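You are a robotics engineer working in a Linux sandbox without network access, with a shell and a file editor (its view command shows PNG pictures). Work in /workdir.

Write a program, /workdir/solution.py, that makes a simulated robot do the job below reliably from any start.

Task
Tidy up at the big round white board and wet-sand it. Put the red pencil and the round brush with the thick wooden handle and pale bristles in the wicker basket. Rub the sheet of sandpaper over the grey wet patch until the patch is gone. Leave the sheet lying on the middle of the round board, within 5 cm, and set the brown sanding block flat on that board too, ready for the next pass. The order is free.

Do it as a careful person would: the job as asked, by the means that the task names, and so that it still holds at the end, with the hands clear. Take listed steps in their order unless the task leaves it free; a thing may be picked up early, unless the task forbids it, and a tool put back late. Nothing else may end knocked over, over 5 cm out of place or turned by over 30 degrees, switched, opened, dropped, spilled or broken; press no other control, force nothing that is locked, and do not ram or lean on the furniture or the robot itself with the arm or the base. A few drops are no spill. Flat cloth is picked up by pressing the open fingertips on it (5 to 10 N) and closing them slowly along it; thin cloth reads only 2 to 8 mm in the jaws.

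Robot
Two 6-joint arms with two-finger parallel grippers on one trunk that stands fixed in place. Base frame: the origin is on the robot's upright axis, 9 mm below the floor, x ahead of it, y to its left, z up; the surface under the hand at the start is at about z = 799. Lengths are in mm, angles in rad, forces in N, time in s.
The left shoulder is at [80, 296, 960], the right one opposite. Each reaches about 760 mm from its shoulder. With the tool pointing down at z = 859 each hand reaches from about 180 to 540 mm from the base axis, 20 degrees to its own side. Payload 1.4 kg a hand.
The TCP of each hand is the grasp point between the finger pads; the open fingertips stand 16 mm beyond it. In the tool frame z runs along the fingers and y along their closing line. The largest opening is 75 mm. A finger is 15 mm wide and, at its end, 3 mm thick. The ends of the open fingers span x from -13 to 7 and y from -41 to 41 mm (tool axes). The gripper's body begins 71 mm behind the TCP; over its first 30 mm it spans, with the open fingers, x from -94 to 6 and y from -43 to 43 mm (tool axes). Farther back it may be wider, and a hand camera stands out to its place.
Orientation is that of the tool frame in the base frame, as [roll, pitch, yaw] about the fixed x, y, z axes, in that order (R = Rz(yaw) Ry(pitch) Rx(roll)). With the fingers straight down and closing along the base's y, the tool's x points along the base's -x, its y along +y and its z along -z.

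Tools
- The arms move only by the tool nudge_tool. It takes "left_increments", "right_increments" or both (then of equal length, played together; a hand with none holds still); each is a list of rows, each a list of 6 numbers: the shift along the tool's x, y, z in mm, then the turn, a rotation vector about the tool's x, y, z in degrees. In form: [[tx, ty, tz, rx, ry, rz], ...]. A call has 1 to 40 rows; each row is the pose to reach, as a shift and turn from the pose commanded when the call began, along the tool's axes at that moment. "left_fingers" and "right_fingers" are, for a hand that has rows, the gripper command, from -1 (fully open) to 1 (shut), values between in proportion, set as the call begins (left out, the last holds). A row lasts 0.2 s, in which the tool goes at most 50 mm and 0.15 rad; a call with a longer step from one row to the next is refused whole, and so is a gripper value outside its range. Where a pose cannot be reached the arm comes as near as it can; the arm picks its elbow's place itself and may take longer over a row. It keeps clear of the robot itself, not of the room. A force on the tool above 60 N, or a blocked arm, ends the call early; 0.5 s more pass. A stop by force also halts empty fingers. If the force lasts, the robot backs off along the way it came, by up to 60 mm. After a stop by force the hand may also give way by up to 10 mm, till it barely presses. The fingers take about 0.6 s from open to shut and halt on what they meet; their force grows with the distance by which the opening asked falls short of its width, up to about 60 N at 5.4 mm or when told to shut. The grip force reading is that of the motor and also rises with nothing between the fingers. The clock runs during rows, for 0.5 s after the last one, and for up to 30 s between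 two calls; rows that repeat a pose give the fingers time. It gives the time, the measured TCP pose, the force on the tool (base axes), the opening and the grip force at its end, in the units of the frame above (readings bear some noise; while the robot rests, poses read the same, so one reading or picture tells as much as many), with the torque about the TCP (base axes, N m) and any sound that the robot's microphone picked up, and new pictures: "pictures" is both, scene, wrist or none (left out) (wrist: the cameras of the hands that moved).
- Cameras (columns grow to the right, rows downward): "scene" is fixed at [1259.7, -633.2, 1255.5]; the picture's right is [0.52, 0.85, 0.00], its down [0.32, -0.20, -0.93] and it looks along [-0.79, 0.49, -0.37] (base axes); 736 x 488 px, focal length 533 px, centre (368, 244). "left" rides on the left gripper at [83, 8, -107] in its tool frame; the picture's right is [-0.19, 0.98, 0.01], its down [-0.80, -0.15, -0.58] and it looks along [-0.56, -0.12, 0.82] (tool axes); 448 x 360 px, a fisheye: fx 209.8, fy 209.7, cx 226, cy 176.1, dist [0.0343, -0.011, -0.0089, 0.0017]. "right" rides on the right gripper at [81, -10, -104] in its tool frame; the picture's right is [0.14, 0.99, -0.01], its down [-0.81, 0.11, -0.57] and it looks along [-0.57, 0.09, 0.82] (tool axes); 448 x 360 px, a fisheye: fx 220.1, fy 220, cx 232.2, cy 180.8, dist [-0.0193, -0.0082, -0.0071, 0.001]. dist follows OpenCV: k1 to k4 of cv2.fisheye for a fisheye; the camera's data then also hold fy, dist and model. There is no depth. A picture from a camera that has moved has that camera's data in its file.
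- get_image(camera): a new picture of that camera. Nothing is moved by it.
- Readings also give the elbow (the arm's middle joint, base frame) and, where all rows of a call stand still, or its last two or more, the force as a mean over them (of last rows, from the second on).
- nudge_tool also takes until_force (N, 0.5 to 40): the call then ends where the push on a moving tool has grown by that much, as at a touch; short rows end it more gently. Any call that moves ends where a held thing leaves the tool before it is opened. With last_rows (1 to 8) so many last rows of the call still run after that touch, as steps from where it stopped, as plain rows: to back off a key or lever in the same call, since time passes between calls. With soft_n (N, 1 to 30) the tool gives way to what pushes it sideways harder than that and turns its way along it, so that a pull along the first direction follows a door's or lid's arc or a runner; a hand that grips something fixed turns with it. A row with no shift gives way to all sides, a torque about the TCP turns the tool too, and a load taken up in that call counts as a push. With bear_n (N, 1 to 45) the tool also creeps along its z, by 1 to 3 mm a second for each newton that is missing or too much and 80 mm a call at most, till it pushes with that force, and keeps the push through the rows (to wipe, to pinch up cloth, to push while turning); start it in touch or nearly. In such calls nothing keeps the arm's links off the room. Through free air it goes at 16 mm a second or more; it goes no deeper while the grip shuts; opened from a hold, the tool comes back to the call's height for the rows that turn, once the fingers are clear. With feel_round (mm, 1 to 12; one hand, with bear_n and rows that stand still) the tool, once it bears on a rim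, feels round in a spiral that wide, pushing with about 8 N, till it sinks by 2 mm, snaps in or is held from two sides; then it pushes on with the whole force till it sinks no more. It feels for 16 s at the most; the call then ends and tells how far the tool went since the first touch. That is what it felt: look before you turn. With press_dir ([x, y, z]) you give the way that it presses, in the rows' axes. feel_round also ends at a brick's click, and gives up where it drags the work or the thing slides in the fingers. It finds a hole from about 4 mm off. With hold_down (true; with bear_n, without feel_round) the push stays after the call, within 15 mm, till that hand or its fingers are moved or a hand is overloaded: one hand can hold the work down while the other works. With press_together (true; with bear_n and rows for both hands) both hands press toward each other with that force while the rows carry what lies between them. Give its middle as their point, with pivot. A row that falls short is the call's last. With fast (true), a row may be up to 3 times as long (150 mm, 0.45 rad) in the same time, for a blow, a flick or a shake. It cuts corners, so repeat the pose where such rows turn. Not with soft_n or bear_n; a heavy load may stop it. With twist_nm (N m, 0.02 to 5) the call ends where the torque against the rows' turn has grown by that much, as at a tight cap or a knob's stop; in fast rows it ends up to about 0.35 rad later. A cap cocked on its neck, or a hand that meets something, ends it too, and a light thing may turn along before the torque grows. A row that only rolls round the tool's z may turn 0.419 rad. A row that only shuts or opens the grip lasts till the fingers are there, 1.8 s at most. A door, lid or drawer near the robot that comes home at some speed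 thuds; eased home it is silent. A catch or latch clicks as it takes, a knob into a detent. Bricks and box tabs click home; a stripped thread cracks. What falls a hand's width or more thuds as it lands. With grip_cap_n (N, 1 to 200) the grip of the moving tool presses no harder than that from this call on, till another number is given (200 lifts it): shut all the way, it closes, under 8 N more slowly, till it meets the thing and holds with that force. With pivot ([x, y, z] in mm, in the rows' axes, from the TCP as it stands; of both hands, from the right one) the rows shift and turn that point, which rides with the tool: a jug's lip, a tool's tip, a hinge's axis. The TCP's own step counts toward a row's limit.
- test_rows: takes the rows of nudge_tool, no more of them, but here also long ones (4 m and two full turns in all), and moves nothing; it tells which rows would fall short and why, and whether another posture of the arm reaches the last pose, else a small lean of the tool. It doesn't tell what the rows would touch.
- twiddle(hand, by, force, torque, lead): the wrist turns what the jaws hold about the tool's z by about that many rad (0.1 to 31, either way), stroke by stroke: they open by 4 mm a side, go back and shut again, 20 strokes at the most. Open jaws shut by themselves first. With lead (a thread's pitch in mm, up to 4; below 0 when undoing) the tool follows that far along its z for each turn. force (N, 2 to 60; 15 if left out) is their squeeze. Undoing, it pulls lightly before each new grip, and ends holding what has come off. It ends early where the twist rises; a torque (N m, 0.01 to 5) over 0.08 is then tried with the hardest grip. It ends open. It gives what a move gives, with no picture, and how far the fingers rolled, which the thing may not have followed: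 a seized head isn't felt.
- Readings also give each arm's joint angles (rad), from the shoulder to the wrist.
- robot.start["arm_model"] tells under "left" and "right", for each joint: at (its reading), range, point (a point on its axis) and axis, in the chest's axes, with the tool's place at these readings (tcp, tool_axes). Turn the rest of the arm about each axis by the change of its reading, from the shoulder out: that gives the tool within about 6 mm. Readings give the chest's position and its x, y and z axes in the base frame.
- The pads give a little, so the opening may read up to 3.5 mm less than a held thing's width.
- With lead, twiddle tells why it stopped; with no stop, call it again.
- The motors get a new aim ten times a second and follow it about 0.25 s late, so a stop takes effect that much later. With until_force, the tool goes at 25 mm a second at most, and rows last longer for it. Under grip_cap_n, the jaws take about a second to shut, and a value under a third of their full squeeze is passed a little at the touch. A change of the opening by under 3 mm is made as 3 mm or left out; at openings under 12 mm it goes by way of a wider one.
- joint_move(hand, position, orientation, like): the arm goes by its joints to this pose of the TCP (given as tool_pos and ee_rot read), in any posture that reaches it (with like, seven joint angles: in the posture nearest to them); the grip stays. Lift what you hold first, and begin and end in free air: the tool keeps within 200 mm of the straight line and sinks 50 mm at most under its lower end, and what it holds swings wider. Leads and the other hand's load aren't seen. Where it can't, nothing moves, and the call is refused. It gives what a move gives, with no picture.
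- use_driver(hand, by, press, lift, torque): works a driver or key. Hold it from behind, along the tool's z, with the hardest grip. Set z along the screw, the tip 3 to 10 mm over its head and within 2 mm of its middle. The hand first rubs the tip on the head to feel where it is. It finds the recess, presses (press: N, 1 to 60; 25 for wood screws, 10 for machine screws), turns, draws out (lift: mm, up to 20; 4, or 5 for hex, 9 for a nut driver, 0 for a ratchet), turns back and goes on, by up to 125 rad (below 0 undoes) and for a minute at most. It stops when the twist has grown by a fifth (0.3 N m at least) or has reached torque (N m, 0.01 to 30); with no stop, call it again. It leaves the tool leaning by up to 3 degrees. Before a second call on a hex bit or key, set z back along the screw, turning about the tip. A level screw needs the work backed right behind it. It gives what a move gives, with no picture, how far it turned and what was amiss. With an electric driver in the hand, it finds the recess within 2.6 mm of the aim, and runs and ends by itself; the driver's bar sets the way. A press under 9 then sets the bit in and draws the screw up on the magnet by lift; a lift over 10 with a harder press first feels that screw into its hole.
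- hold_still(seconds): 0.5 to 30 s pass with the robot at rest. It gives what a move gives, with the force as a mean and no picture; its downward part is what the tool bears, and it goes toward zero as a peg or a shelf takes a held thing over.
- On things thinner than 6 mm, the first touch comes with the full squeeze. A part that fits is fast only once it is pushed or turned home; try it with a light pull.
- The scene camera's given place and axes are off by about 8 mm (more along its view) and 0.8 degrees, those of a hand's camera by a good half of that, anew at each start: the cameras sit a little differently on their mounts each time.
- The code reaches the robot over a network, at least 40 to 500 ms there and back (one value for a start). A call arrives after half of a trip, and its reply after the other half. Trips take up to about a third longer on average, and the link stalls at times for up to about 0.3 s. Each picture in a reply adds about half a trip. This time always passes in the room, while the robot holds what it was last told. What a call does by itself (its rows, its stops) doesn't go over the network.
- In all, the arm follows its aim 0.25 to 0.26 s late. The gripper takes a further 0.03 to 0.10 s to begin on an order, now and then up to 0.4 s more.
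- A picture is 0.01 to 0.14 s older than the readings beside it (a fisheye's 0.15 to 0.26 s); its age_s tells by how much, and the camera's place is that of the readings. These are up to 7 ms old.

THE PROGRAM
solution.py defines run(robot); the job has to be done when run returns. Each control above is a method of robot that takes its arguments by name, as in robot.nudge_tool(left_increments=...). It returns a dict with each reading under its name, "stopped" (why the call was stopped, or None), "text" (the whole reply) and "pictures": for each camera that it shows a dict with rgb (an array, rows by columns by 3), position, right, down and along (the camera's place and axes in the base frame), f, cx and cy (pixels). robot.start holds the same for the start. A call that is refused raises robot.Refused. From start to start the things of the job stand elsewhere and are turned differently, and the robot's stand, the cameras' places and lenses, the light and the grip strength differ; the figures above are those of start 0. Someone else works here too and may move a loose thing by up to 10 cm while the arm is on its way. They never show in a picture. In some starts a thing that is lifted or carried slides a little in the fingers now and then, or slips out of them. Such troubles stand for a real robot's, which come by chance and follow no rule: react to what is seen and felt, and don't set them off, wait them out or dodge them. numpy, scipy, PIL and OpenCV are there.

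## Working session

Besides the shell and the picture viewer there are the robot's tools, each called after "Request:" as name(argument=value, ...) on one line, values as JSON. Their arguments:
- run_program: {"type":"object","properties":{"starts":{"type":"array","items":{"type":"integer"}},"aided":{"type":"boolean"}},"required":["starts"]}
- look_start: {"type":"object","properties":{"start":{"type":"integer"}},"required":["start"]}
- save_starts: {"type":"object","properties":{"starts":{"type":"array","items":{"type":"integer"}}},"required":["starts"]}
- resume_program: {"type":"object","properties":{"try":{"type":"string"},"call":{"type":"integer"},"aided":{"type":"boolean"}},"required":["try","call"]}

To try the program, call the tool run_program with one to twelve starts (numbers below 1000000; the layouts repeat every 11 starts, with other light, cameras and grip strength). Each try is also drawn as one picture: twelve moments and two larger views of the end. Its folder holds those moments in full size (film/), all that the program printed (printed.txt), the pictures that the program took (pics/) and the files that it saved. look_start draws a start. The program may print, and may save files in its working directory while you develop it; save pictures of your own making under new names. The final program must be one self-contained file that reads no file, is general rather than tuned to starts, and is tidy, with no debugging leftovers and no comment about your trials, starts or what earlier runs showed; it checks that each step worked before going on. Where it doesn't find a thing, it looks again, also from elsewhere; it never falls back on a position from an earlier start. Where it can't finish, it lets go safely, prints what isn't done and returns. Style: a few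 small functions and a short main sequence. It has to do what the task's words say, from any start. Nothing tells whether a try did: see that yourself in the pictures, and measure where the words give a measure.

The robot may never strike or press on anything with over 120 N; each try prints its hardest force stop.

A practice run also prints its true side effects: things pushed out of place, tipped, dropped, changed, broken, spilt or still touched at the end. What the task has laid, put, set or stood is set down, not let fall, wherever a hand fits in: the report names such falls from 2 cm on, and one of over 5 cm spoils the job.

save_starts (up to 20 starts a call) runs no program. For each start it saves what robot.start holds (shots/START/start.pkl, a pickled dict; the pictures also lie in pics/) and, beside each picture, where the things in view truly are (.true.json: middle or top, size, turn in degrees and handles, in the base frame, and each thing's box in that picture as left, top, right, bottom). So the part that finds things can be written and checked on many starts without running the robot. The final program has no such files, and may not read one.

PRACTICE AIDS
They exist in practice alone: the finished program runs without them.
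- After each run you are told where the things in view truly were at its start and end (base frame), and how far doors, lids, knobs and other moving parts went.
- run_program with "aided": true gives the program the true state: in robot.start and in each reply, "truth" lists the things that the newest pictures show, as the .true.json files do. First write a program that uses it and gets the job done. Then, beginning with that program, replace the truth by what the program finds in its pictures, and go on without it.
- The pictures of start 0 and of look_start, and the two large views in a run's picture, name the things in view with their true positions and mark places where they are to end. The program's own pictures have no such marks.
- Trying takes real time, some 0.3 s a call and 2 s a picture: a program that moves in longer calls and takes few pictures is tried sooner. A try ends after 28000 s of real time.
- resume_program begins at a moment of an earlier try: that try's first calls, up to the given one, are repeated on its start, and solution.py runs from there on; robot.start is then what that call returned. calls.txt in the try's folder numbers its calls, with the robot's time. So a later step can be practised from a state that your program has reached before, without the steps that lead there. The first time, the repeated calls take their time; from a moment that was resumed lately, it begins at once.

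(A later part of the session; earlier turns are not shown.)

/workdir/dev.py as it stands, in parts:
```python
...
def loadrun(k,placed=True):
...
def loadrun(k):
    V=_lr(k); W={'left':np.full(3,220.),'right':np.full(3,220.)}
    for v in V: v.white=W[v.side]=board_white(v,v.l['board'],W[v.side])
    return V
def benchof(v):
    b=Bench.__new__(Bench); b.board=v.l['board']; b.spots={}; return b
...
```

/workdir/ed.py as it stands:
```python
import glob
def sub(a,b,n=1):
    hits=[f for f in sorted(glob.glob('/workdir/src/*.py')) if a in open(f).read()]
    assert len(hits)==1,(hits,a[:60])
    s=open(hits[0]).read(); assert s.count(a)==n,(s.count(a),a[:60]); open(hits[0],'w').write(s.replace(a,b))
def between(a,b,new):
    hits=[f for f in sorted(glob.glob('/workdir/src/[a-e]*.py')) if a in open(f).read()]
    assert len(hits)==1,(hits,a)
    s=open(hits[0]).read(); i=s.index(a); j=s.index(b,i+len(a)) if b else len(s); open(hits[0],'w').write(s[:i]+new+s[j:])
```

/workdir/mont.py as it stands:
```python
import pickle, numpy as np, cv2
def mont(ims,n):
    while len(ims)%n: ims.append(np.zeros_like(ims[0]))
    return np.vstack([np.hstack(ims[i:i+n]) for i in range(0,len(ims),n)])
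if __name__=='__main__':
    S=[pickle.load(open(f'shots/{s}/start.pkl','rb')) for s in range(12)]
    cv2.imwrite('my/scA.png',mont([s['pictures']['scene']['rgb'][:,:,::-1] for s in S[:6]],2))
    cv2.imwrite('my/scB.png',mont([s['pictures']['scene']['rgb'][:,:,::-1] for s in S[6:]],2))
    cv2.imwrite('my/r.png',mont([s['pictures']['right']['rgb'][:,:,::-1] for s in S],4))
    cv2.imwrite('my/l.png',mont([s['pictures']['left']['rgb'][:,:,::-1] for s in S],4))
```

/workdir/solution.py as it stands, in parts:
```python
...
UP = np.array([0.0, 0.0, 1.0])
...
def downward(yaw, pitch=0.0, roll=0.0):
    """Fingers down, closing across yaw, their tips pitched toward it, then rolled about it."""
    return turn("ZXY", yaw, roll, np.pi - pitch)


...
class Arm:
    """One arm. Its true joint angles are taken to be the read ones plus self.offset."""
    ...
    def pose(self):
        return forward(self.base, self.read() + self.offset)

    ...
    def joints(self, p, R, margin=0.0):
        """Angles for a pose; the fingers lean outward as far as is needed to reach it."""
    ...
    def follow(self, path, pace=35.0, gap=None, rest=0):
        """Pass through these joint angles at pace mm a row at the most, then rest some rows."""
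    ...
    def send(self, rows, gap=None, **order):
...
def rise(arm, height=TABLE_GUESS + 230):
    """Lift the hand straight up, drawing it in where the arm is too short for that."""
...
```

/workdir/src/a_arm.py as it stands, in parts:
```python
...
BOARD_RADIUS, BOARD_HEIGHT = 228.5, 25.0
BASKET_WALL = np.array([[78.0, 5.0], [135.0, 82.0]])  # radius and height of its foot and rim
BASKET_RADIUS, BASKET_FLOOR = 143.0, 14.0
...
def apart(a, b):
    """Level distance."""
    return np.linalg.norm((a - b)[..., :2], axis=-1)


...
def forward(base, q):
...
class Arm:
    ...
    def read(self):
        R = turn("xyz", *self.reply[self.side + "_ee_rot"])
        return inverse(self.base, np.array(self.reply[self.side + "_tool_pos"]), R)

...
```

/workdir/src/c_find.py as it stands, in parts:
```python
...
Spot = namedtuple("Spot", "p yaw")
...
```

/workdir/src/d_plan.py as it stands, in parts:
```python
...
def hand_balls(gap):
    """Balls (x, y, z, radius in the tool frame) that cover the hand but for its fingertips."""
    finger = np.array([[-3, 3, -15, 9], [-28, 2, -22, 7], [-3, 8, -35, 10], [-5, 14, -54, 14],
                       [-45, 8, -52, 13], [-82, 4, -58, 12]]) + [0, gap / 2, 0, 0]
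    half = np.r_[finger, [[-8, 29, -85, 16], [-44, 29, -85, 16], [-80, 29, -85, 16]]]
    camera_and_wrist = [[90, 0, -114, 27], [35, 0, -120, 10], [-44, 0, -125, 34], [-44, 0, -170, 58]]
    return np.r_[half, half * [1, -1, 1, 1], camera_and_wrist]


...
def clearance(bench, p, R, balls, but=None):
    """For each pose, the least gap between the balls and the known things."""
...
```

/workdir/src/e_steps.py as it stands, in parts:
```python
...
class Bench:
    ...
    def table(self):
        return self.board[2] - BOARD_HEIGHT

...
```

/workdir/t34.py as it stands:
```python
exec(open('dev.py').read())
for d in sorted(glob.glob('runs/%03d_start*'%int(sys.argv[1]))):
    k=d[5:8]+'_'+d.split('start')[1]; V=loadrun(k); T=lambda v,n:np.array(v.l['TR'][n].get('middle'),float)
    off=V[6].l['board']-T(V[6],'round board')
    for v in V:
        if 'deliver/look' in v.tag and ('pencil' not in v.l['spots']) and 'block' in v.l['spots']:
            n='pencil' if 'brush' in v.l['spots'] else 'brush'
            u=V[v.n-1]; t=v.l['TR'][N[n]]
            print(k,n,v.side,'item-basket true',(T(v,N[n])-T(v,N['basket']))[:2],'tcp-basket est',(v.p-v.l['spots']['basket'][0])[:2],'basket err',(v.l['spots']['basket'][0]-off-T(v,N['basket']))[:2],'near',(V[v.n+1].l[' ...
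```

View /workdir/my/a.png

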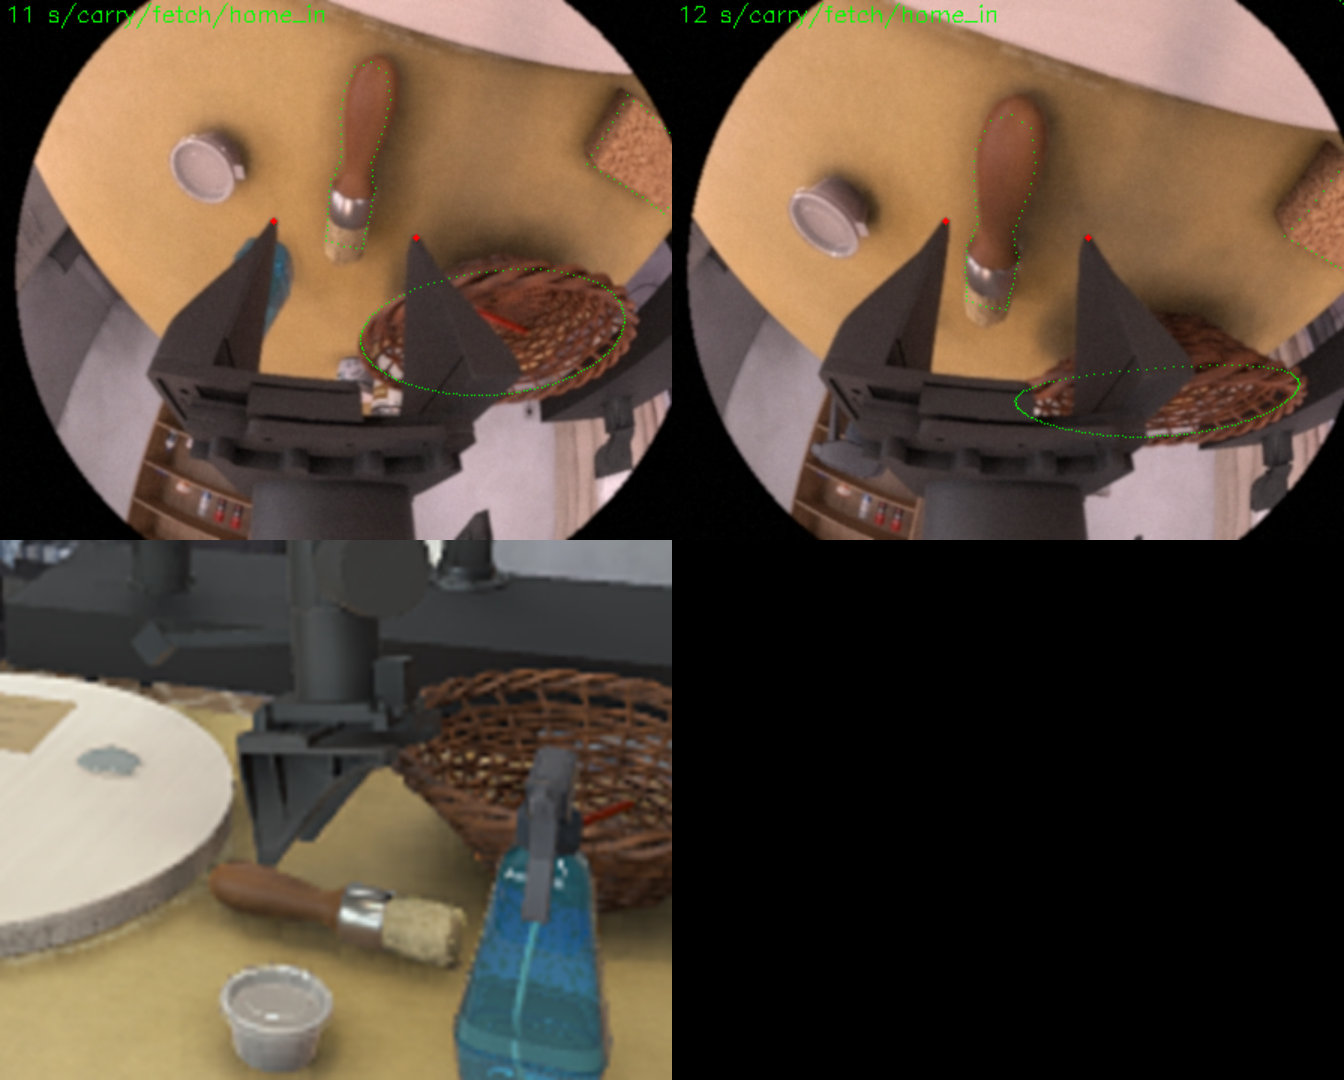

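```bash
cd /workdir && sed -i "s/.get('middle')/['centre']/" t34.py && python3 t34.py 22; python3 - <<'E'
exec(open('dev.py').read())
V=loadrun('22_120'); v=V[12]; b=benchof(v); b.spots={n:(Disc if n=='patch' else Spot)(*s) for n,s in v.l['spots'].items()}
print(v.l['TR']['wicker basket'],b.spots['basket'])
for p in ([541.7,-74.7,841],[544.5,-73.4,827.6],[549,-72,824],[548.6,-75.7,800.7]):
    B=hand_balls(64); c=np.array([clearance(b,np.array(p),v.R,B[i:i+1],but='brush') for i in range(len(B))]); i=c.argmin(); q=p+v.R@B[i,:3]
    print(p,c.min().round(1),B[i],'r',apart(q,b.spots['basket'].p).round(),'h',(q[2]-b.table()).round())
for s in (114,117,119,121,122): print(loadrun('22_%d'%s)[6].l['TR']['wicker basket'])
E
grep -h "^# home_in brush\|^# home_in block\|pick/grip\|^# home_in pencil" runs/02[012]_*/out.txt | python3 -c "
import sys,re
L=sys.stdin.read().split('\n'); out={}
for a,b in zip(L,L[1:]):
    if a.startswith('#') and 'grip' in b:
        n=a.split()[2]; f=lambda s,i:[float(x) for x in re.findall(r'\[([^\]]*)\]',s)[i].split()]
        out.setdefault(n,[]).append('%.0f(c%.0f)'%(f(b,0)[2]-f(a,0)[2],float(a.split()[5])))
for n in out: print(n,' '.join(out[n]))
"
```

```text
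022_114 pencil right item-basket true [-11.   4.] tcp-basket est [-4.8 -2.8] basket err [3.7 3.4] near [6.2 2.5] shift [-4.  2.] item err at pick [-5.5  2.4] in hand -10.0
022_114 brush right item-basket true [-9. -8.] tcp-basket est [-10.6  -4.9] basket err [10.2  0.5] near [1.8 6.4] shift [0. 0.] item err at pick [10.3  4.8] in hand 15.0
022_117 pencil right item-basket true [15. -4.] tcp-basket est [-0.2  1.1] basket err [6.3 2.4] near [12.9 -2.6] shift [ 16. -12.] item err at pick [14.5  3.7] in hand -10.0
022_117 brush right item-basket true [2. 7.] tcp-basket est [-21.4  -5.5] basket err [-3.1 10.4] near [1.9 2.3] shift [0. 0.] item err at pick [ 4.5 -6.8] in hand -21.0
022_119 pencil right item-basket true [-14. -10.] tcp-basket est [ -1.6 -35.3] basket err [-5.8  1.2] near [-2.4  3.4] shift [-2.  2.] item err at pick [-5.  -0.9] in hand -16.0
022_119 brush left item-basket true [4. 3.] tcp-basket est [-10.7  13.7] basket err [0.6 2.4] near [-4.1  2.1] shift [1. 0.] item err at pick [1.9 2.4] in hand -18.0
022_120 pencil right item-basket true [-3.  7.] tcp-basket est [-4.6 -1.1] basket err [-9.3  6.3] near [-7.1  6.6] shift [-1.  0.] item err at pick [0.  0.8] in hand 8.0
022_121 pencil right item-basket true [-19.  -7.] tcp-basket est [-30.8  -9.2] basket err [0.5 3. ] near [-4.5 11.8] shift [-4. -6.] item err at pick [7.6 1.1] in hand -7.0
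022_121 brush left item-basket true [13. -1.] tcp-basket est [-11.2  10.8] basket err [18.5  2.8] near [ 7.2 -2.6] shift [ 8. -4.] item err at pick [ 4.1 -4.1] in hand -14.0
022_122 pencil right item-basket true [-18.  -2.] tcp-basket est [-41.1  -2.9] basket err [4.9 5. ] near [4.9 6.6] shift [-10.   0.] item err at pick [10.  -0.2] in hand -10.0
022_122 brush right item-basket true [12.  2.] tcp-basket est [16.2  8. ] basket err [14.9  6.6] near [14.6  7.5] shift [0. 0.] item err at pick [3.6 1.1] in hand 23.0
{'name': 'wicker basket', 'centre': [381.0, 117.0, 826.0], 'size': [286.0, 279.0, 91.0], 'yaw': 5.0, 'tilt': 0, 'foot_top_z': [781.0, 872.0], 't': 90.3} Spot(p=array([396.1, 123.6, 826.2]), yaw=np.float64(0.016362461737446838))
[541.7, -74.7, 841] 37.8 [-82.  36. -58.  12.] r 167.0 h 130.0
[544.5, -73.4, 827.6] 27.9 [-82.  36. -58.  12.] r 168.0 h 116.0
[549, -72, 824] 26.9 [-82.  36. -58.  12.] r 170.0 h 113.0
[548.6, -75.7, 800.7] 18.6 [-82.  36. -58.  12.] r 173.0 h 89.0
{'name': 'wicker basket', 'centre': [367.0, 125.0, 840.0], 'size': [286.0, 279.0, 91.0], 'yaw': 87.0, 'tilt': 0, 'foot_top_z': [794.0, 885.0], 't': 32.0}
{'name': 'wicker basket', 'centre': [348.0, 150.0, 842.0], 'size': [286.0, 279.0, 91.0], 'yaw': -12.0, 'tilt': 0, 'foot_top_z': [797.0, 888.0], 't': 26.1}
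{'name': 'wicker basket', 'centre': [414.0, 211.0, 839.0], 'size': [286.0, 279.0, 91.0], 'yaw': 95.0, 'tilt': 0, 'foot_top_z': [793.0, 885.0], 't': 31.1}
{'name': 'wicker basket', 'centre': [392.0, 159.0, 845.0], 'size': [286.0, 279.0, 91.0], 'yaw': 98.0, 'tilt': 0, 'foot_top_z': [799.0, 890.0], 't': 31.9}
{'name': 'wicker basket', 'centre': [423.0, -253.0, 839.0], 'size': [286.0, 279.0, 91.0], 'yaw': 89.0, 'tilt': 0, 'foot_top_z': [793.0, 884.0], 't': 27.5}
pencil 4(c3) 7(c0) 5(c0) 5(c1) 5(c0) 6(c3) 5(c0) 7(c2) 3(c2) 6(c2) 1(c3) 4(c0) 7(c0) 6(c0) 3(c1) 3(c0) 5(c0) 6(c3) 4(c0) 7(c2) 3(c3) 5(c0) 3(c0) 7(c5) 4(c0) 7(c2) 2(c6)
brush 4(c5) 11(c2) 6(c9) 13(c8) 6(c0) 3(c4) 16(c7) 10(c5) 6(c1) 15(c10) 4(c1) 5(c4) 12(c3) 6(c8) 10(c5) 10(c4) 7(c0) 4(c2) 8(c6) 10(c3) 7(c1) 15(c3) 21(c4) 13(c3) 19(c6) 11(c4) 8(c1)
block 1(c0) 3(c2) 2(c2) 0(c6) -0(c1) 2(c2) 1(c1) 1(c2) 0(c3) 2(c1) 1(c3) 1(c1) 3(c2) 1(c3) 1(c1) 1(c5) -0(c1) 2(c2) 0(c1) 1(c1) 1(c3) 2(c1) -0(c4) 1(c1) 1(c1) 2(c2) 1(c4)
```

```bash
cd /workdir && grep -n "" runs/022_start120/calls.txt | sed -n '60,70p' | cut -c1-150; for k in 022_start119 022_start117 020_start109 020_start112; do echo == $k; grep -A22 "^# home_in brush" runs/$k/out.txt | grep "^# home\|sink\|grip" | grep -v deliver | (head -1; tail -6) | cut -c1-170 | sed 's/do_chores.carry.fetch.//'; grep -A22 "^# home_in brush" runs/$k/out.txt | grep "pick/sink\|pick/grip" | tail -6 | sed 's/do_chores.carry.fetch.//'; done
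```

```text
60:60 100.2 s nudge_tool
61:61 102.2 s nudge_tool
62:62 103.7 s nudge_tool
63:63 108.1 s nudge_tool
64:64 110.0 s nudge_tool
65:65 114.9 s nudge_tool
66:66 118.2 s nudge_tool
67:67 119.1 s nudge_tool
68:68 121.4 s nudge_tool
69:69 122.3 s nudge_tool
70:70 124.5 s nudge_tool
== 022_start119
# home_in brush left cost 3.4 [613.2  86.9 812.3] zaxis [ 20.    0.9 -53.4] pitch 5 draw None
  l pick/sink t112 [607.6  88.2 838.7] e [ 1.6 -2.9 10.9] F [-3.9, 0.0, 0.9] w 64.0 
  l pick/sink t113 [607.3  89.4 833.3] e [ 1.1 -1.6 10.5] F [-1.0, 0.0, 2.3] w 64.0 
  l pick/sink t114 [605.9  89.9 823.7] e [-1.5 -0.4  5.8] F [-6.6, 2.5, 1.1] w 63.8 
  l pick/sink t115 [605.9  89.3 823.1] e [-4.5  0.3 10.1] F [-12.0, 4.5, 1.5] w 64.0 
  l pick/sink t116 [605.9  89.2 822.9] e [-4.5  0.1 14.9] F [-8.2, 2.5, 3.4] w 64.0 
  l pick/grip t119 [614.9  86.  825. ] e [ 4.4 -3.1 17.2] F [-0.5, -0.8, 2.3] w 23.8 
== 022_start117
# home_in brush right cost 3.7 [553.7  -3.9 814.6] zaxis [ 19.9   8.3 -52.7] pitch 10 draw None
  r pick/sink t89 [539.8  -1.  854.8] e [1.3 1.5 9.9] F [-0.2, 0.3, 2.5] w 63.6 
  r pick/sink t90 [540.2  -1.6 848.7] e [0.1 1.8 8.7] F [-1.5, -1.4, 1.6] w 63.6 
  r pick/sink t91 [542.4  -1.8 844.7] e [-0.   2.2  9.9] F [-5.1, -4.2, 1.5] w 63.6 
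  r pick/sink t92 [545.7  -2.6 841.8] e [ 1.3  1.9 12.1] F [-4.5, -3.4, 1.7] w 63.6 
  r pick/sink t92 [548.1  -1.1 840. ] e [ 3.6  3.4 15.5] F [-0.5, -0.3, 2.3] w 63.6 
  r pick/grip t94 [546.7  -2.4 835.4] e [ 2.2  2.2 10.6] F [1.2, 1.4, 2.4] w 34.2 
== 020_start109
# home_in brush right cost 6.9 [535.6 -68.7 798.1] zaxis [  3.9  14.2 -55.1] pitch 15 draw None
  r pick/sink t107 [535.9 -69.3 819.9] e [-0.3 -0.6  1.7] F [1.9, 1.7, 0.4] w 63.6 
  r pick/sink t108 [536.6 -68.2 816.5] e [0.5 0.3 3.3] F [3.4, 1.6, 1.5] w 63.6 
  r pick/sink t109 [537.1 -68.5 815. ] e [1.6 0.2 6.7] F [0.3, 0.7, 2.6] w 63.3 
  r pick/sink t110 [537.2 -67.9 814.4] e [ 2.3  1.  10.9] F [11.1, 5.4, 4.2] w 63.3 
  r pick/sink t111 [537.5 -68.4 813.8] e [ 2.7  0.6 15.3] F [8.1, 4.1, 5.9] w 63.3 
  r pick/grip t114 [538.5 -68.4 813.7] e [ 3.7  0.6 15.1] F [5.2, 2.5, 5.1] w 26.7 
== 020_start112
# home_in brush right cost 9.7 [617.4 -14.4 817.3] zaxis [ 26.   19.6 -46.8] pitch 25 draw None
  r pick/sink t103 [607.1 -12.  838.4] e [-2.5  0.7  4.2] F [-10.0, -5.1, 0.6] w 63.9 
  r pick/sink t104 [609.3 -12.7 832.8] e [-2.9  0.6  3.6] F [-9.4, -4.9, 0.6] w 63.9 
  r pick/sink t105 [612.6 -12.3 832.8] e [-2.2  1.7  8.5] F [-8.9, -3.7, 1.4] w 63.9 
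  r pick/sink t106 [613.1 -12.4 832.6] e [-3.   2.3 13.3] F [-8.2, -3.8, 2.4] w 63.9 
  r pick/sink t107 [613.1 -12.4 832.4] e [-2.9  2.4 18.1] F [-7.8, -2.8, 4.8] w 63.9 
  r pick/grip t109 [620.5 -10.3 832.2] e [ 4.5  4.7 17.6] F [-6.2, -2.1, 3.1] w 26.5 
```

```bash
cd /workdir && cat src/[a-e]_*.py > solution.py && cat >> solution.py <<'E'

def run(robot):
    np.set_printoptions(precision=1, suppress=True, linewidth=200)
    a = Arm(robot, 'right'); R = a.pose()[1]
    for i in range(7):
        r = robot.nudge_tool(right_increments=[[*(R.T @ (-5 * UP)), 0, 0, 0]])
        print(r['right_tool_pos'], r['right_contact_force'], r['right_joint angles'])
E
python3 - <<'E'
import glob,re,collections
f=lambda s,i:[float(x) for x in re.findall(r'\[([^\]]*)\]',s)[i].replace(',',' ').split()]
S=collections.defaultdict(list)
for p in sorted(glob.glob('/workdir/runs/02[012]_*/out.txt')):
    seq=[];n=''
    for l in open(p):
        if l.startswith('# home_in'): n=l.split()[2]
        if '/sink t' in l: seq.append(l)
        elif seq:
            k=seq[0].split()[1].split('/')[-2]+(n if 'sheet' not in seq[0] else ''); z=[f(s,0)[2] for s in seq]
            if len(z)>2: S[k].append('%.1f/%.0f'%(z[-3]-z[-1],f(seq[-1],1)[2]))
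            seq=[]
for k in S: print(k,' '.join(sorted(S[k])))
E
```

```text
pickpencil 0.3/16 0.3/18 0.3/18 0.4/16 0.5/15 0.5/16 0.5/16 0.5/17 0.6/15 0.6/16 0.6/17 0.6/17 0.6/17 0.6/17 0.6/18 0.7/15 0.7/16 0.8/17 1.0/17 1.1/18 1.3/15 1.4/14 1.5/14 1.7/15 1.9/14 1.9/14 1.9/16
set_downpencil 0.3/18 0.4/16 0.4/19 0.4/19 0.5/18 0.5/19 0.7/17 0.7/18 0.7/18 0.8/18 0.8/18 0.9/16 0.9/17 1.1/18 1.4/15 1.4/19 1.4/20 2.1/15 2.3/15 2.3/16 2.7/16 2.8/16 2.9/17 2.9/19 3.6/15 4.4/16 5.0/15
pickbrush 0.2/17 0.3/17 0.3/18 0.3/18 0.4/15 0.4/18 0.4/18 0.5/14 0.5/17 0.5/18 0.7/16 0.7/18 0.7/19 0.8/15 0.9/17 0.9/17 0.9/18 1.1/14 1.1/24 1.2/15 1.5/16 1.6/17 2.5/15 2.6/17 3.0/14 3.4/15 3.8/14 4.7/16
set_downbrush 0.5/15 0.5/18 0.5/21 0.6/17 0.7/18 0.8/16 0.9/17 0.9/17 0.9/17 1.0/18 1.0/18 1.0/18 1.1/15 1.1/16 1.1/19 1.3/19 1.4/16 1.6/17 1.7/26 1.9/16 2.0/16 2.0/19 2.1/14 2.3/16 3.1/17 3.3/18
press_on_sheet -0.2/15 0.0/15 0.0/15 0.1/14 0.1/15 0.2/14 0.2/15 0.3/14 0.4/15 0.4/18 0.5/14 0.5/14 0.5/15 0.5/15 0.5/15 0.5/16 0.5/16 0.5/17 0.5/18 0.6/15 0.6/15 0.6/15 0.6/16 0.6/18 0.7/14 0.7/15 0.7/16 0.7/17 0.8/15 0.8/15 0.8/16 0.9/15 0.9/15 0.9/16 1.0/15 1.0/15 1.0/16 1.0/17 1.2/16 1.3/14 2.8/14 3.1/16
pickblock 0.4/16 0.5/15 0.5/15 0.5/17 0.6/16 0.7/15 0.7/16 0.7/16 1.3/14 10.0/4 10.1/4 10.1/5 10.3/5 6.3/10 6.4/8 6.7/8 8.4/4 8.8/4 9.2/4 9.3/4 9.5/4 9.6/4 9.6/5 9.8/4 9.8/6 9.9/4 9.9/5
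set_downblock 0.2/15 0.3/17 0.4/15 0.4/15 0.4/16 0.5/15 0.5/18 0.6/18 0.6/19 0.7/19 0.8/16 0.8/16 0.8/17 0.8/19 0.9/19 1.0/19 1.0/19 1.1/16 1.1/17 1.3/17 1.4/16 1.5/16 1.6/16 1.7/18 2.0/16 2.2/18 2.4/15
draw_outblock 0.4/17
```

Request:
resume_program(try="022_start120", call=60)

```text
start 120: the program ran to its end; ended at 107 s after 7 calls; force stops 0; side effects: the hand isn't clear of wax brush; picture: runs/023_start120/film.png
truly, at the start (base frame, mm): pencil middle [445.0, -217.0, 810.0], turned 4.0 degrees; wicker basket middle [382.0, 117.0, 826.0], turned 6.0 degrees; round wax brush middle [532.0, -43.0, 799.0], turned 78.0 degrees; 220-grit sandpaper middle [318.0, -390.0, 806.0], its own corners [[374.0, -462.0, 806.0], [377.0, -322.0, 806.0], [262.0, -319.0, 806.0], [259.0, -459.0, 806.0]], 100% lying open; round board middle [433.0, -367.0, 793.0], turned 84.0 degrees; sanding block middle [297.0, -97.0, 796.0], turned 168.0 degrees; wood primer tin lid middle [471.0, 315.0, 881.0], turned 42.0 degrees; wax tin middle [414.0, 354.0, 913.0], turned 76.0 degrees; wood primer tin middle [471.0, 315.0, 830.0], turned 42.0 degrees; wax tin lid middle [414.0, 354.0, 945.0], turned 76.0 degrees; top coat tin lid middle [395.0, 392.0, 881.0], turned 64.0 degrees; top coat tin middle [395.0, 392.0, 830.0], turned 64.0 degrees; teal paint jar lid middle [549.0, 364.0, 837.0], turned 61.0 degrees; teal paint jar middle [549.0, 364.0, 811.0], turned 61.0 degrees; dark wax jar lid middle [442.0, 483.0, 852.0], turned -109.0 degrees; spray bottle middle [646.0, 90.0, 857.0], turned 84.0 degrees
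truly, at the end (base frame, mm): pencil middle [390.0, 115.0, 806.0], turned 156.0 degrees; wicker basket middle [377.0, 112.0, 826.0], turned 10.0 degrees; round wax brush middle [544.0, -46.0, 799.0], turned 78.0 degrees; 220-grit sandpaper middle [318.0, -390.0, 806.0], its own corners [[374.0, -462.0, 806.0], [377.0, -322.0, 806.0], [262.0, -319.0, 806.0], [259.0, -459.0, 806.0]], 100% lying open; round board middle [433.0, -367.0, 793.0], turned 84.0 degrees; sanding block middle [297.0, -97.0, 796.0], turned 168.0 degrees; portion cup lid middle [662.0, -52.0, 814.0], turned 84.0 degrees; portion cup middle [662.0, -52.0, 796.0], turned 84.0 degrees; wax tin lid middle [414.0, 354.0, 945.0], turned 76.0 degrees; spray bottle middle [646.0, 90.0, 857.0], turned 84.0 degrees; top coat tin lid middle [395.0, 392.0, 881.0], turned 64.0 degrees; wax tin middle [414.0, 354.0, 913.0], turned 76.0 degrees; spray trigger middle [680.0, 87.0, 924.0], turned to -0.0 degrees (shut 0.0, open 18.0); spray head middle [655.0, 89.0, 944.0], turned 84.0 degrees; dark wax jar lid middle [442.0, 483.0, 852.0], turned -109.0 degrees; top coat tin middle [395.0, 392.0, 830.0], turned 64.0 degrees
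truly, parts that move: dryer heat switch slides from 0 (shut) to 14 (open) mm: 14 at the start, 14 to 14 on the way, 14 at the end; dryer speed switch slides from 0 (shut) to 14 (open) mm: 0 at the start, 0 to 0 on the way, 0 at the end; spray trigger turns from 0 (shut) to 18 (open) degrees: -0 at the start, -0 to -0 on the way, -0 at the end
[529.8, -80.1, 811.1] [4.2, 1.4, 4.9] [0.497, 1.054, 0.0, 0.906, 0.983, 1.559, -0.852]
[533.5, -81.2, 807.7] [-5.1, -3.4, 4.3] [0.492, 1.056, 0.0, 0.918, 0.956, 1.559, -0.852]
[536.4, -80.7, 805.8] [0.9, -0.7, 6.0] [0.49, 1.056, 0.0, 0.927, 0.934, 1.557, -0.852]
[539.8, -81.3, 802.7] [3.4, -0.4, 6.1] [0.487, 1.058, 0.0, 0.937, 0.909, 1.557, -0.852]
[539.9, -81.3, 802.2] [2.2, -2.2, 8.8] [0.487, 1.058, 0.0, 0.939, 0.908, 1.557, -0.852]
[539.8, -81.0, 802.2] [4.0, 0.7, 7.9] [0.489, 1.058, 0.0, 0.939, 0.906, 1.564, -0.852]
[539.6, -80.9, 801.9] [2.7, 0.8, 12.3] [0.492, 1.058, 0.0, 0.941, 0.904, 1.574, -0.852]
```

```bash
cd /workdir && cat src/[a-e]_*.py > solution.py && cat >> solution.py <<'E'

def run(robot):
    a = Arm(robot, 'right'); R = a.pose()[1]
    for i in range(7):
        r = robot.nudge_tool(right_increments=[[*(R.T @ (-5 * UP * (i > 0))), 0, 0, 0]], pictures='both')
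        T = {t['name']: t for t in r['truth']}
        print(r['right_tool_pos'], r['right_contact_force'][2], *[(T[n]['centre'], T[n]['yaw'], T[n]['tilt']) for n in ('round wax brush', 'wicker basket')])
E
python3 - <<'E'
exec(open('dev.py').read())
V=loadrun('22_120'); print(V[12].l['TR']['pencil'])
E
```

```text
{'name': 'pencil', 'centre': [387.0, 115.0, 811.0], 'size': [172.0, 8.0, 8.0], 'yaw': 148.0, 'tilt': 11, 'foot_top_z': [799.0, 823.0], 't': 90.3}
```

Request:
resume_program(try="022_start120", call=60, aided=true)

```text
start 120: the program ran to its end; ended at 108 s after 7 calls; force stops 0; side effects: the hand isn't clear of wax brush; picture: runs/024_start120/film.png
truly, at the start (base frame, mm): pencil middle [445.0, -217.0, 810.0], turned 4.0 degrees; wicker basket middle [382.0, 117.0, 826.0], turned 6.0 degrees; round wax brush middle [532.0, -43.0, 799.0], turned 78.0 degrees; 220-grit sandpaper middle [318.0, -390.0, 806.0], its own corners [[374.0, -462.0, 806.0], [377.0, -322.0, 806.0], [262.0, -319.0, 806.0], [259.0, -459.0, 806.0]], 100% lying open; round board middle [433.0, -367.0, 793.0], turned 84.0 degrees; sanding block middle [297.0, -97.0, 796.0], turned 168.0 degrees; wood primer tin lid middle [471.0, 315.0, 881.0], turned 42.0 degrees; wax tin middle [414.0, 354.0, 913.0], turned 76.0 degrees; wood primer tin middle [471.0, 315.0, 830.0], turned 42.0 degrees; wax tin lid middle [414.0, 354.0, 945.0], turned 76.0 degrees; top coat tin lid middle [395.0, 392.0, 881.0], turned 64.0 degrees; top coat tin middle [395.0, 392.0, 830.0], turned 64.0 degrees; teal paint jar lid middle [549.0, 364.0, 837.0], turned 61.0 degrees; teal paint jar middle [549.0, 364.0, 811.0], turned 61.0 degrees; dark wax jar lid middle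 [442.0, 483.0, 852.0], turned -109.0 degrees; spray bottle middle [646.0, 90.0, 857.0], turned 84.0 degrees
truly, at the end (base frame, mm): pencil middle [396.0, 120.0, 812.0], turned 155.0 degrees; wicker basket middle [382.0, 110.0, 833.0], turned 10.0 degrees; round wax brush middle [543.0, -46.0, 799.0], turned 78.0 degrees; 220-grit sandpaper middle [318.0, -390.0, 806.0], its own corners [[374.0, -462.0, 806.0], [377.0, -322.0, 806.0], [262.0, -319.0, 806.0], [259.0, -459.0, 806.0]], 100% lying open; round board middle [433.0, -367.0, 793.0], turned 84.0 degrees; sanding block middle [297.0, -97.0, 796.0], turned 168.0 degrees; portion cup lid middle [662.0, -52.0, 814.0], turned 84.0 degrees; portion cup middle [662.0, -52.0, 796.0], turned 84.0 degrees; wax tin lid middle [414.0, 354.0, 945.0], turned 76.0 degrees; spray bottle middle [646.0, 90.0, 857.0], turned 84.0 degrees; top coat tin lid middle [395.0, 392.0, 881.0], turned 64.0 degrees; wax tin middle [414.0, 354.0, 913.0], turned 76.0 degrees; spray trigger middle [680.0, 87.0, 924.0], turned to -0.0 degrees (shut 0.0, open 18.0); spray head middle [655.0, 89.0, 944.0], turned 84.0 degrees; dark wax jar lid middle [442.0, 483.0, 852.0], turned -109.0 degrees; top coat tin middle [395.0, 392.0, 830.0], turned 64.0 degrees
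truly, parts that move: spray trigger turns from 0 (shut) to 18 (open) degrees: -0 at the start, -0 to -0 on the way, -0 at the end
[527.5, -81.6, 812.1] 3.6 ([532.0, -43.0, 799.0], 78.0, 1) ([380.0, 116.0, 826.0], 6.0, 0)
[531.1, -79.9, 810.5] 3.8 ([532.0, -43.0, 799.0], 78.0, 1) ([379.0, 114.0, 827.0], 8.0, 0)
[533.5, -81.3, 807.6] 3.8 ([532.0, -43.0, 799.0], 78.0, 1) ([380.0, 113.0, 829.0], 8.0, 2)
[537.1, -80.7, 805.1] 5.5 ([532.0, -43.0, 799.0], 78.0, 1) ([381.0, 112.0, 831.0], 9.0, 3)
[539.4, -79.8, 804.0] 4.9 ([539.0, -45.0, 799.0], 78.0, 22) ([381.0, 111.0, 832.0], 10.0, 4)
[540.9, -80.4, 802.4] 7.1 ([543.0, -46.0, 799.0], 78.0, 36) ([382.0, 110.0, 833.0], 10.0, 5)
[540.9, -80.4, 802.2] 10.4 ([543.0, -46.0, 799.0], 78.0, 36) ([382.0, 110.0, 833.0], 10.0, 5)
```

```bash
cd /workdir && ls runs/024_start120/pics | head -30 | tr '\n' ' '; python3 - <<'E'
exec(open('dev.py').read())
import json
V=loadrun('22_120'); v=V[12]
f=sorted(glob.glob('runs/024_start120/pics/*scene.png')); g=sorted(glob.glob('runs/024_start120/pics/*right.png'))
ims=[]
for s in (f[-7],f[-1]):
    im=cv2.imread(s); ims.append(cv2.resize(im[240:420,380:620],None,fx=2.8,fy=2.8,interpolation=cv2.INTER_CUBIC))
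for s in (g[-7],g[-1]): ims.append(cv2.resize(cv2.imread(s),ims[0].shape[1::-1]))
cv2.imwrite('my/a.png',(255*(mont(ims,2)/255.)**0.7).astype('uint8'))
print(v.R.round(2),v.p,forward(v.base,v.q)[0])
E
```

```text
077_right.json 077_right.png 077_scene.json 077_scene.png 078_right.json 078_right.png 078_scene.json 078_scene.png 079_right.json 079_right.png 079_scene.json 079_scene.png 080_right.json 080_right.png 080_scene.json 080_scene.png 081_right.json 081_right.png 081_scene.json 081_scene.png 082_right.json 082_right.png 082_scene.json 082_scene.png 083_right.json 083_right.png 083_scene.json 083_scene.png [[-0.1 -1.   0.2]
 [-1.   0.2  0.2]
 [-0.2 -0.1 -1. ]] [530.2 -76.7 852.1] [508.8 -85.6 840.2]
```

View /workdir/my/a.png

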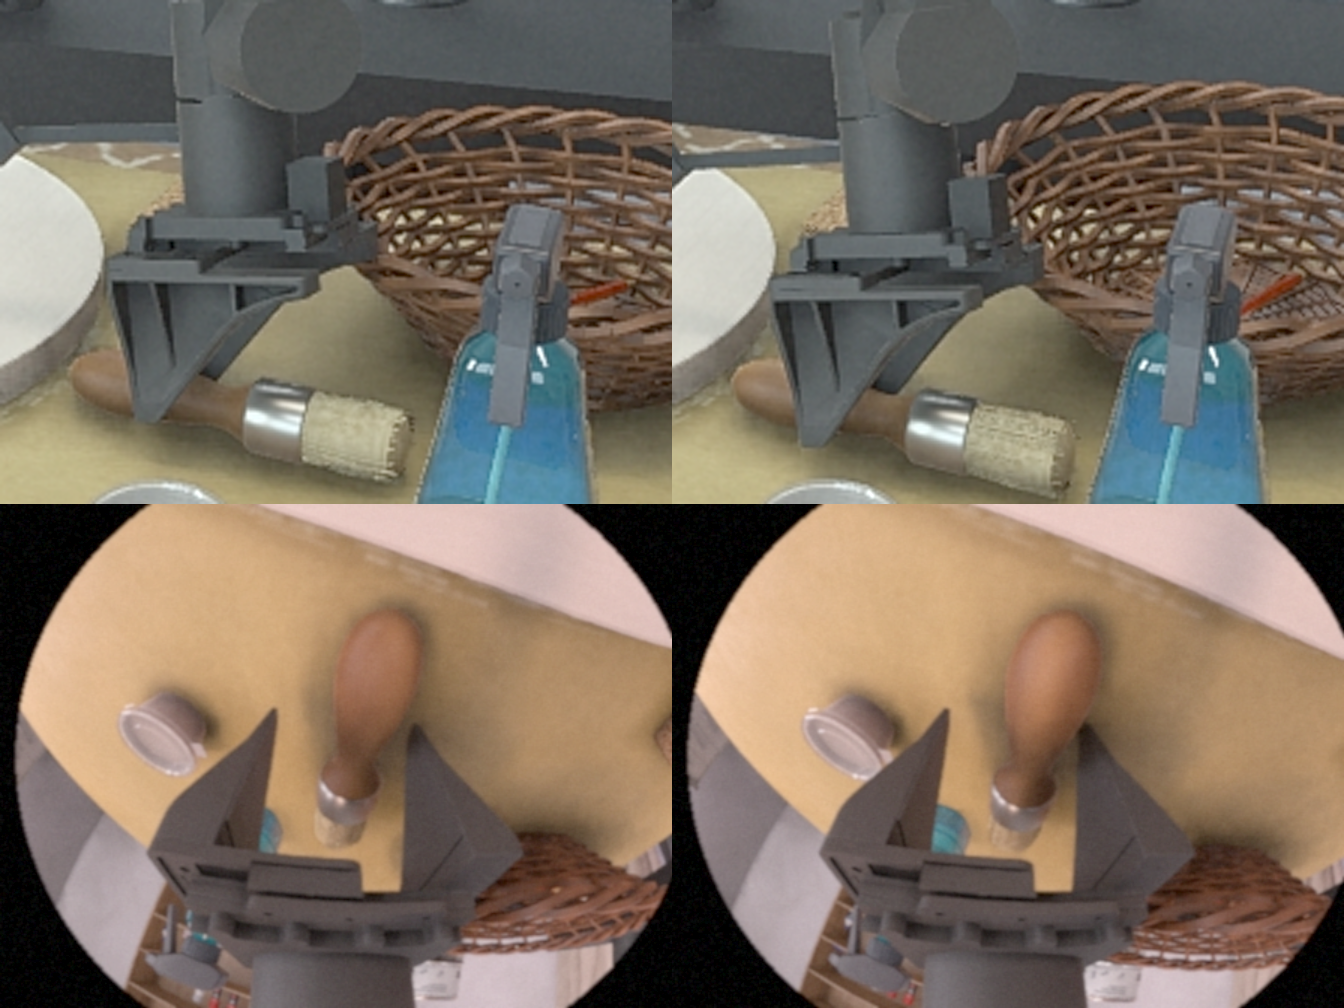

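```bash
cd /workdir && python3 t18.py 1 | sed -n '/^brush/,$p' | grep -v "^moved\|^\[\]" > /tmp/before.txt; python3 - <<'E'
from ed import *
sub('''    finger = np.array([[-3, 3, -15, 9], [-28, 2, -22, 7], [-3, 8, -35, 10], [-5, 14, -54, 14],
                       [-45, 8, -52, 13], [-82, 4, -58, 12]]) + [0, gap / 2, 0, 0]
''','''    finger = np.array([[-3, 3, -15, 9], [-3, 8, -35, 10], [-5, 14, -54, 14], [-45, 10, -52, 13],
                       [-32, 1, -10, 8], [-50, 2, -27, 10], [-68, 4, -42, 11], [-84, 6, -56, 12]])
    finger = finger + [0, gap / 2, 0, 0]
''')
sub('[135.0, 82.0]','[135.0, 87.0]')
E
python3 - <<'E'
exec(open('dev.py').read())
V=loadrun('22_120'); v=V[12]; b=benchof(v); b.spots={n:(Disc if n=='patch' else Spot)(*s) for n,s in v.l['spots'].items()}
for bp in (b.spots['basket'].p,np.array([402,117,826.])):
  b.spots['basket']=Spot(bp,0)
  for p in ([544.5,-73.4,827.6],[548.6,-75.7,810]):
    B=hand_balls(64); c=np.array([clearance(b,np.array(p),v.R,B[i:i+1],but='brush') for i in range(len(B))]); i=c.argmin(); q=p+v.R@B[i,:3]
    print(p,c.min().round(1),B[i],'r',apart(q,b.spots['basket'].p).round(),'h',(q[2]-b.table()).round())
E
head -12 /tmp/before.txt;  python3 t18.py 1 | grep -v "^moved\|^\[\]"
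```

```text
[544.5, -73.4, 827.6] 21.2 [-84.  38. -56.  12.] r 165.0 h 115.0
[548.6, -75.7, 810] 16.4 [-84.  38. -56.  12.] r 170.0 h 97.0
[544.5, -73.4, 827.6] 15.1 [-84.  38. -56.  12.] r 157.0 h 115.0
[548.6, -75.7, 810] 8.0 [-84.  38. -56.  12.] r 161.0 h 97.0
brush unmoved
[[   0.     1.     7.     3.2    7.1    3.2   20.     5.     0.     0.   202.6  167.6  351.3  556.5   53.7    0.4]
 [   0.     0.     0.7   17.     0.9   17.     0.    10.     0.     0.   221.2  241.1  293.1  516.7 -452.2    0.5]
 [   0.     1.     3.6   11.5    3.9   11.5   25.   -10.     0.     0.   266.9  182.   333.2  622.1   13.3    0.1]
 [   0.     0.     1.7   19.4    2.    19.4   10.    10.     0.     0.   250.   156.2  351.   543.4  -32.1    0.1]
 [   0.     0.     1.7   17.4    2.4   17.4   15.    15.     0.     0.   258.7  160.9  344.9  568.5  -25.1    0.1]
 [   0.     0.     4.4   11.5    8.1   15.3   10.    25.     0.     0.   215.   134.9  372.6  608.9  -35.1    0.4]
 [   0.     1.     4.8    7.7    4.8    7.7   25.     0.     0.     0.   233.5  130.8  383.8  585.8   58.1    0.1]
 [   0.     0.     2.5   17.4    3.2   17.4   15.    15.     0.     0.   259.   175.9  331.5  555.2   16.7    0.1]
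 [   0.     0.     0.4   22.     0.4   22.     0.     0.     0.     0.   271.3  175.5  331.4  565.5 -242.8    0.3]
 [   0.     1.     2.3   12.     2.4   10.8   20.     0.     0.     0.   236.3  166.   346.6  617.2   99.7    0.4]
 [   0.     0.     1.5   14.8    2.4   14.8   10.    15.     0.     0.   234.9  164.3  346.6  560.7  -37.2    0.1]]
i arm cost0 room0 cost room roll pitch draw_x draw_y d_basket d_bottle d_board x y t
pencil unmoved
[[   0.     0.     0.6   23.5    2.3   23.3    0.    10.     0.     0.   312.4  318.   190.3  544.2 -106.8    0.1]
 [   0.     0.     1.    23.6    2.9   23.3    0.    10.     0.     0.   354.4  368.7  145.8  498.5 -598.6    0.1]
 [   0.     0.     0.6   23.5    3.3   23.3    0.    10.     0.     0.   343.1  352.5  173.3  547.4 -140.2    0.1]
 [   0.     0.     0.    18.     0.    18.     0.     0.     0.     0.   351.4  349.1  162.1  464.9 -208.7    0.1]
 [   0.     0.     0.    18.     0.2   18.     0.     0.     0.     0.   346.8  334.6  171.9  502.9 -186.7    0.1]
 [   0.     0.     0.    18.     0.2   18.     0.     0.     0.     0.   327.1  360.8  149.6  511.6 -239.9    0.1]
 [   0.     0.     0.1   21.3    1.1   21.3    0.     5.     0.     0.   356.4  345.4  169.1  515.3 -149.2    0.1]
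 [   0.     0.     0.1   21.3    0.4   21.3    0.     5.     0.     0.   315.8  330.7  182.5  489.4 -123.5    0.1]
 [   0.     0.     0.    18.     0.    18.     0.     0.     0.     0.   342.8  349.2  170.   460.3 -382.7    0.1]
 [   0.     0.     1.    23.6    5.4   23.5    0.    15.     0.     0.   347.2  375.6  144.   553.5 -100.5    0.2]
 [   0.     0.     0.    18.     0.2   18.     0.     0.     0.     0.   348.6  356.   155.3  483.2 -214.4    0.1]]
brush unmoved
[[   0.     0.     6.9    5.8   11.9    5.8   10.    35.     0.     0.   202.6  167.6  351.3  556.5   53.7    0.8]
 [   0.     0.     0.7   15.8    1.    15.8    0.    10.     0.     0.   221.2  241.1  293.1  516.7 -452.2    0.5]
 [   0.     1.     4.6   12.3    5.5    6.3   25.    -5.     0.     0.   266.9  182.   333.2  622.1   13.3    0.2]
 [   0.     0.     1.7   19.4    2.    19.4   10.    10.     0.     0.   250.   156.2  351.   543.4  -32.1    0.1]
 [   0.     0.     1.7   17.4    2.6   14.7   20.    10.     0.     0.   258.7  160.9  344.9  568.5  -25.1    0.1]
 [   0.     0.     5.1    8.7    9.2   10.2   10.    25.     0.     0.   215.   134.9  372.6  608.9  -35.1    0.9]
 [   0.     0.     6.1    6.3    8.1   12.2   25.    15.     0.     0.   233.5  130.8  383.8  585.8   58.1    0.1]
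 [   0.     0.     2.5   17.4    3.3   14.7   20.    10.     0.     0.   259.   175.9  331.5  555.2   16.7    0.1]
 [   0.     0.     0.4   18.     0.5   16.4    5.     0.     0.     0.   271.3  175.5  331.4  565.5 -242.8    0.4]
 [   0.     1.     3.1    8.6    3.4    8.3   20.     0.     0.     0.   236.3  166.   346.6  617.2   99.7    0.4]
 [   0.     0.     1.8   20.5    3.9    2.9   15.    10.     0.     0.   234.9  164.3  346.6  560.7  -37.2    0.1]]
block unmoved
[[   0.     0.     2.5   13.2    3.4   11.6   10.    10.     0.     0.   209.8  385.4  312.5  345.1  -43.7    0.9]
 [   0.     0.     1.8   14.6    2.7   14.6   10.    15.     0.     0.   211.6  389.8  327.8  333.5 -445.1    0.4]
 [   0.     0.     0.    16.3    0.4   16.3    0.     0.     0.     0.   223.9  388.3  319.1  378.3  -48.3    0.7]
 [   0.     0.     0.    18.7    0.4   18.7    0.     0.     0.     0.   232.8  407.5  331.4  263.   -94.9    0.8]
 [   0.     0.     0.8   12.3    1.3   12.3    5.     5.     0.     0.   214.4  382.7  312.5  318.3  -80.2    0.8]
 [   0.     0.     2.8    9.4    3.5    7.9   10.    10.     0.     0.   201.6  388.6  315.1  342.2 -108.6    0.8]
 [   0.     0.     1.    14.2    2.    17.9    5.    10.     0.     0.   231.9  412.1  356.3  301.   -30.1    0.9]
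 [   0.     0.     2.1   12.7    2.8   10.7   10.    10.     0.     0.   204.7  395.3  305.3  308.8  -51.6    0.8]
 [   0.     0.     1.1   12.1    1.5   16.2   10.     0.     0.     0.   212.7  372.9  325.2  313.5 -255.2    0.4]
 [   0.     0.     1.7   15.9    2.5   11.9   10.    10.     0.     0.   220.   409.3  323.6  359.7    2.6    0.9]
 [   0.     0.     0.1   16.2    0.5   16.2    0.     5.     0.     0.   229.7  390.1  301.7  316.6  -98.1    0.8]]
```

```bash
cd /workdir && cat src/[a-e]_*.py > solution.py && cat >> solution.py <<'E'

def run(robot):
    import pickle
    a = Arm(robot, 'right'); rise(a); out = []
    cam = robot.start['pictures']['scene']['position']
    p = np.array([660., -460, 1130]); d = cam - p; b = np.arctan2(d[1], d[0]); el = np.arcsin(d[2] / np.linalg.norm(d))
    for q in (a.joints(p, downward(b, np.pi / 2 + el)), a.joints(p, downward(b, np.pi / 2 + el)) + [0, 0, 0, 0, 1.5, 0], a.joints(p, downward(b, np.pi / 2 + el)) + [0, 0, 0, 0, 1.5, 1.57], a.joints(p, downward(b, np.pi / 2 + el)) + [0, 0, 0, 0, 1.5, -1.57]):
        a.follow([q], gap=64, rest=2); a.send(a.command[None], pictures='scene'); out.append((a.pose(), a.reply['pictures']['scene']))
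    pickle.dump(out, open('hand.pkl', 'wb'))
E
```

```text
(no output)
```

Request:
resume_program(try="022_start117", call=1)

```text
start 117: the program crashed; ended at 4 s after 1 calls; force stops 0; side effects: none; picture: runs/025_start117/film.png
truly, at the start (base frame, mm): pencil middle [504.0, -128.0, 825.0], turned 24.0 degrees; wicker basket middle [348.0, 150.0, 842.0], turned -12.0 degrees; round wax brush middle [572.0, 26.0, 815.0], turned -97.0 degrees; 220-grit sandpaper middle [387.0, -343.0, 822.0], its own corners [[452.0, -407.0, 822.0], [437.0, -268.0, 822.0], [323.0, -280.0, 822.0], [337.0, -419.0, 822.0]], 100% lying open; round board middle [499.0, -306.0, 809.0], turned 92.0 degrees; sanding block middle [329.0, -52.0, 812.0], turned -173.0 degrees; wood primer tin lid middle [450.0, 376.0, 897.0], turned 50.0 degrees; wood primer tin middle [450.0, 376.0, 846.0], turned 50.0 degrees; wax tin middle [388.0, 408.0, 929.0], turned 84.0 degrees; wax tin lid middle [388.0, 408.0, 961.0], turned 84.0 degrees; spray bottle middle [651.0, 175.0, 873.0], turned 92.0 degrees; top coat tin middle [365.0, 443.0, 846.0], turned 72.0 degrees; teal paint jar lid middle [530.0, 509.0, 853.0], turned 81.0 degrees; spray head middle [660.0, 175.0, 960.0], turned 92.0 degrees; teal paint jar middle [530.0, 509.0, 827.0], turned 81.0 degrees; spray trigger middle [686.0, 176.0, 940.0], turned to -0.0 degrees (shut 0.0, open 18.0)
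truly, at the end (base frame, mm): pencil middle [504.0, -128.0, 825.0], turned 24.0 degrees; wicker basket middle [348.0, 150.0, 842.0], turned -12.0 degrees; round wax brush middle [572.0, 26.0, 815.0], turned -97.0 degrees; 220-grit sandpaper middle [387.0, -343.0, 822.0], its own corners [[452.0, -407.0, 822.0], [437.0, -268.0, 822.0], [323.0, -280.0, 822.0], [337.0, -419.0, 822.0]], 100% lying open; round board middle [499.0, -306.0, 809.0], turned 92.0 degrees; sanding block middle [329.0, -52.0, 812.0], turned -173.0 degrees; wood primer tin lid middle [450.0, 376.0, 897.0], turned 50.0 degrees; wood primer tin middle [450.0, 376.0, 846.0], turned 50.0 degrees; wax tin middle [388.0, 408.0, 929.0], turned 84.0 degrees; wax tin lid middle [388.0, 408.0, 961.0], turned 84.0 degrees; spray bottle middle [651.0, 175.0, 873.0], turned 92.0 degrees; top coat tin middle [365.0, 443.0, 846.0], turned 72.0 degrees; teal paint jar lid middle [530.0, 509.0, 853.0], turned 81.0 degrees; spray head middle [660.0, 175.0, 960.0], turned 92.0 degrees; teal paint jar middle [530.0, 509.0, 827.0], turned 81.0 degrees; spray trigger middle [686.0, 176.0, 940.0], turned to -0.0 degrees (shut 0.0, open 18.0)
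truly, parts that move: spray trigger turns from 0 (shut) to 18 (open) degrees: -0 at the start, -0 to -0 on the way, -0 at the end
Traceback (most recent call last):
  File "solution.py", line 1142, in run
    cam = robot.start['pictures']['scene']['position']
          ~~~~~~~~~~~~~~~~~~~~~~~^^^^^^^^^
KeyError: 'scene'
```

```bash
cd /workdir && sed -i "s/cam = robot.start\['pictures'\]\['scene'\]\['position'\]/cam = np.array([1259.7, -633.2, 1255.5])/" solution.py
```

```text
(no output)
```

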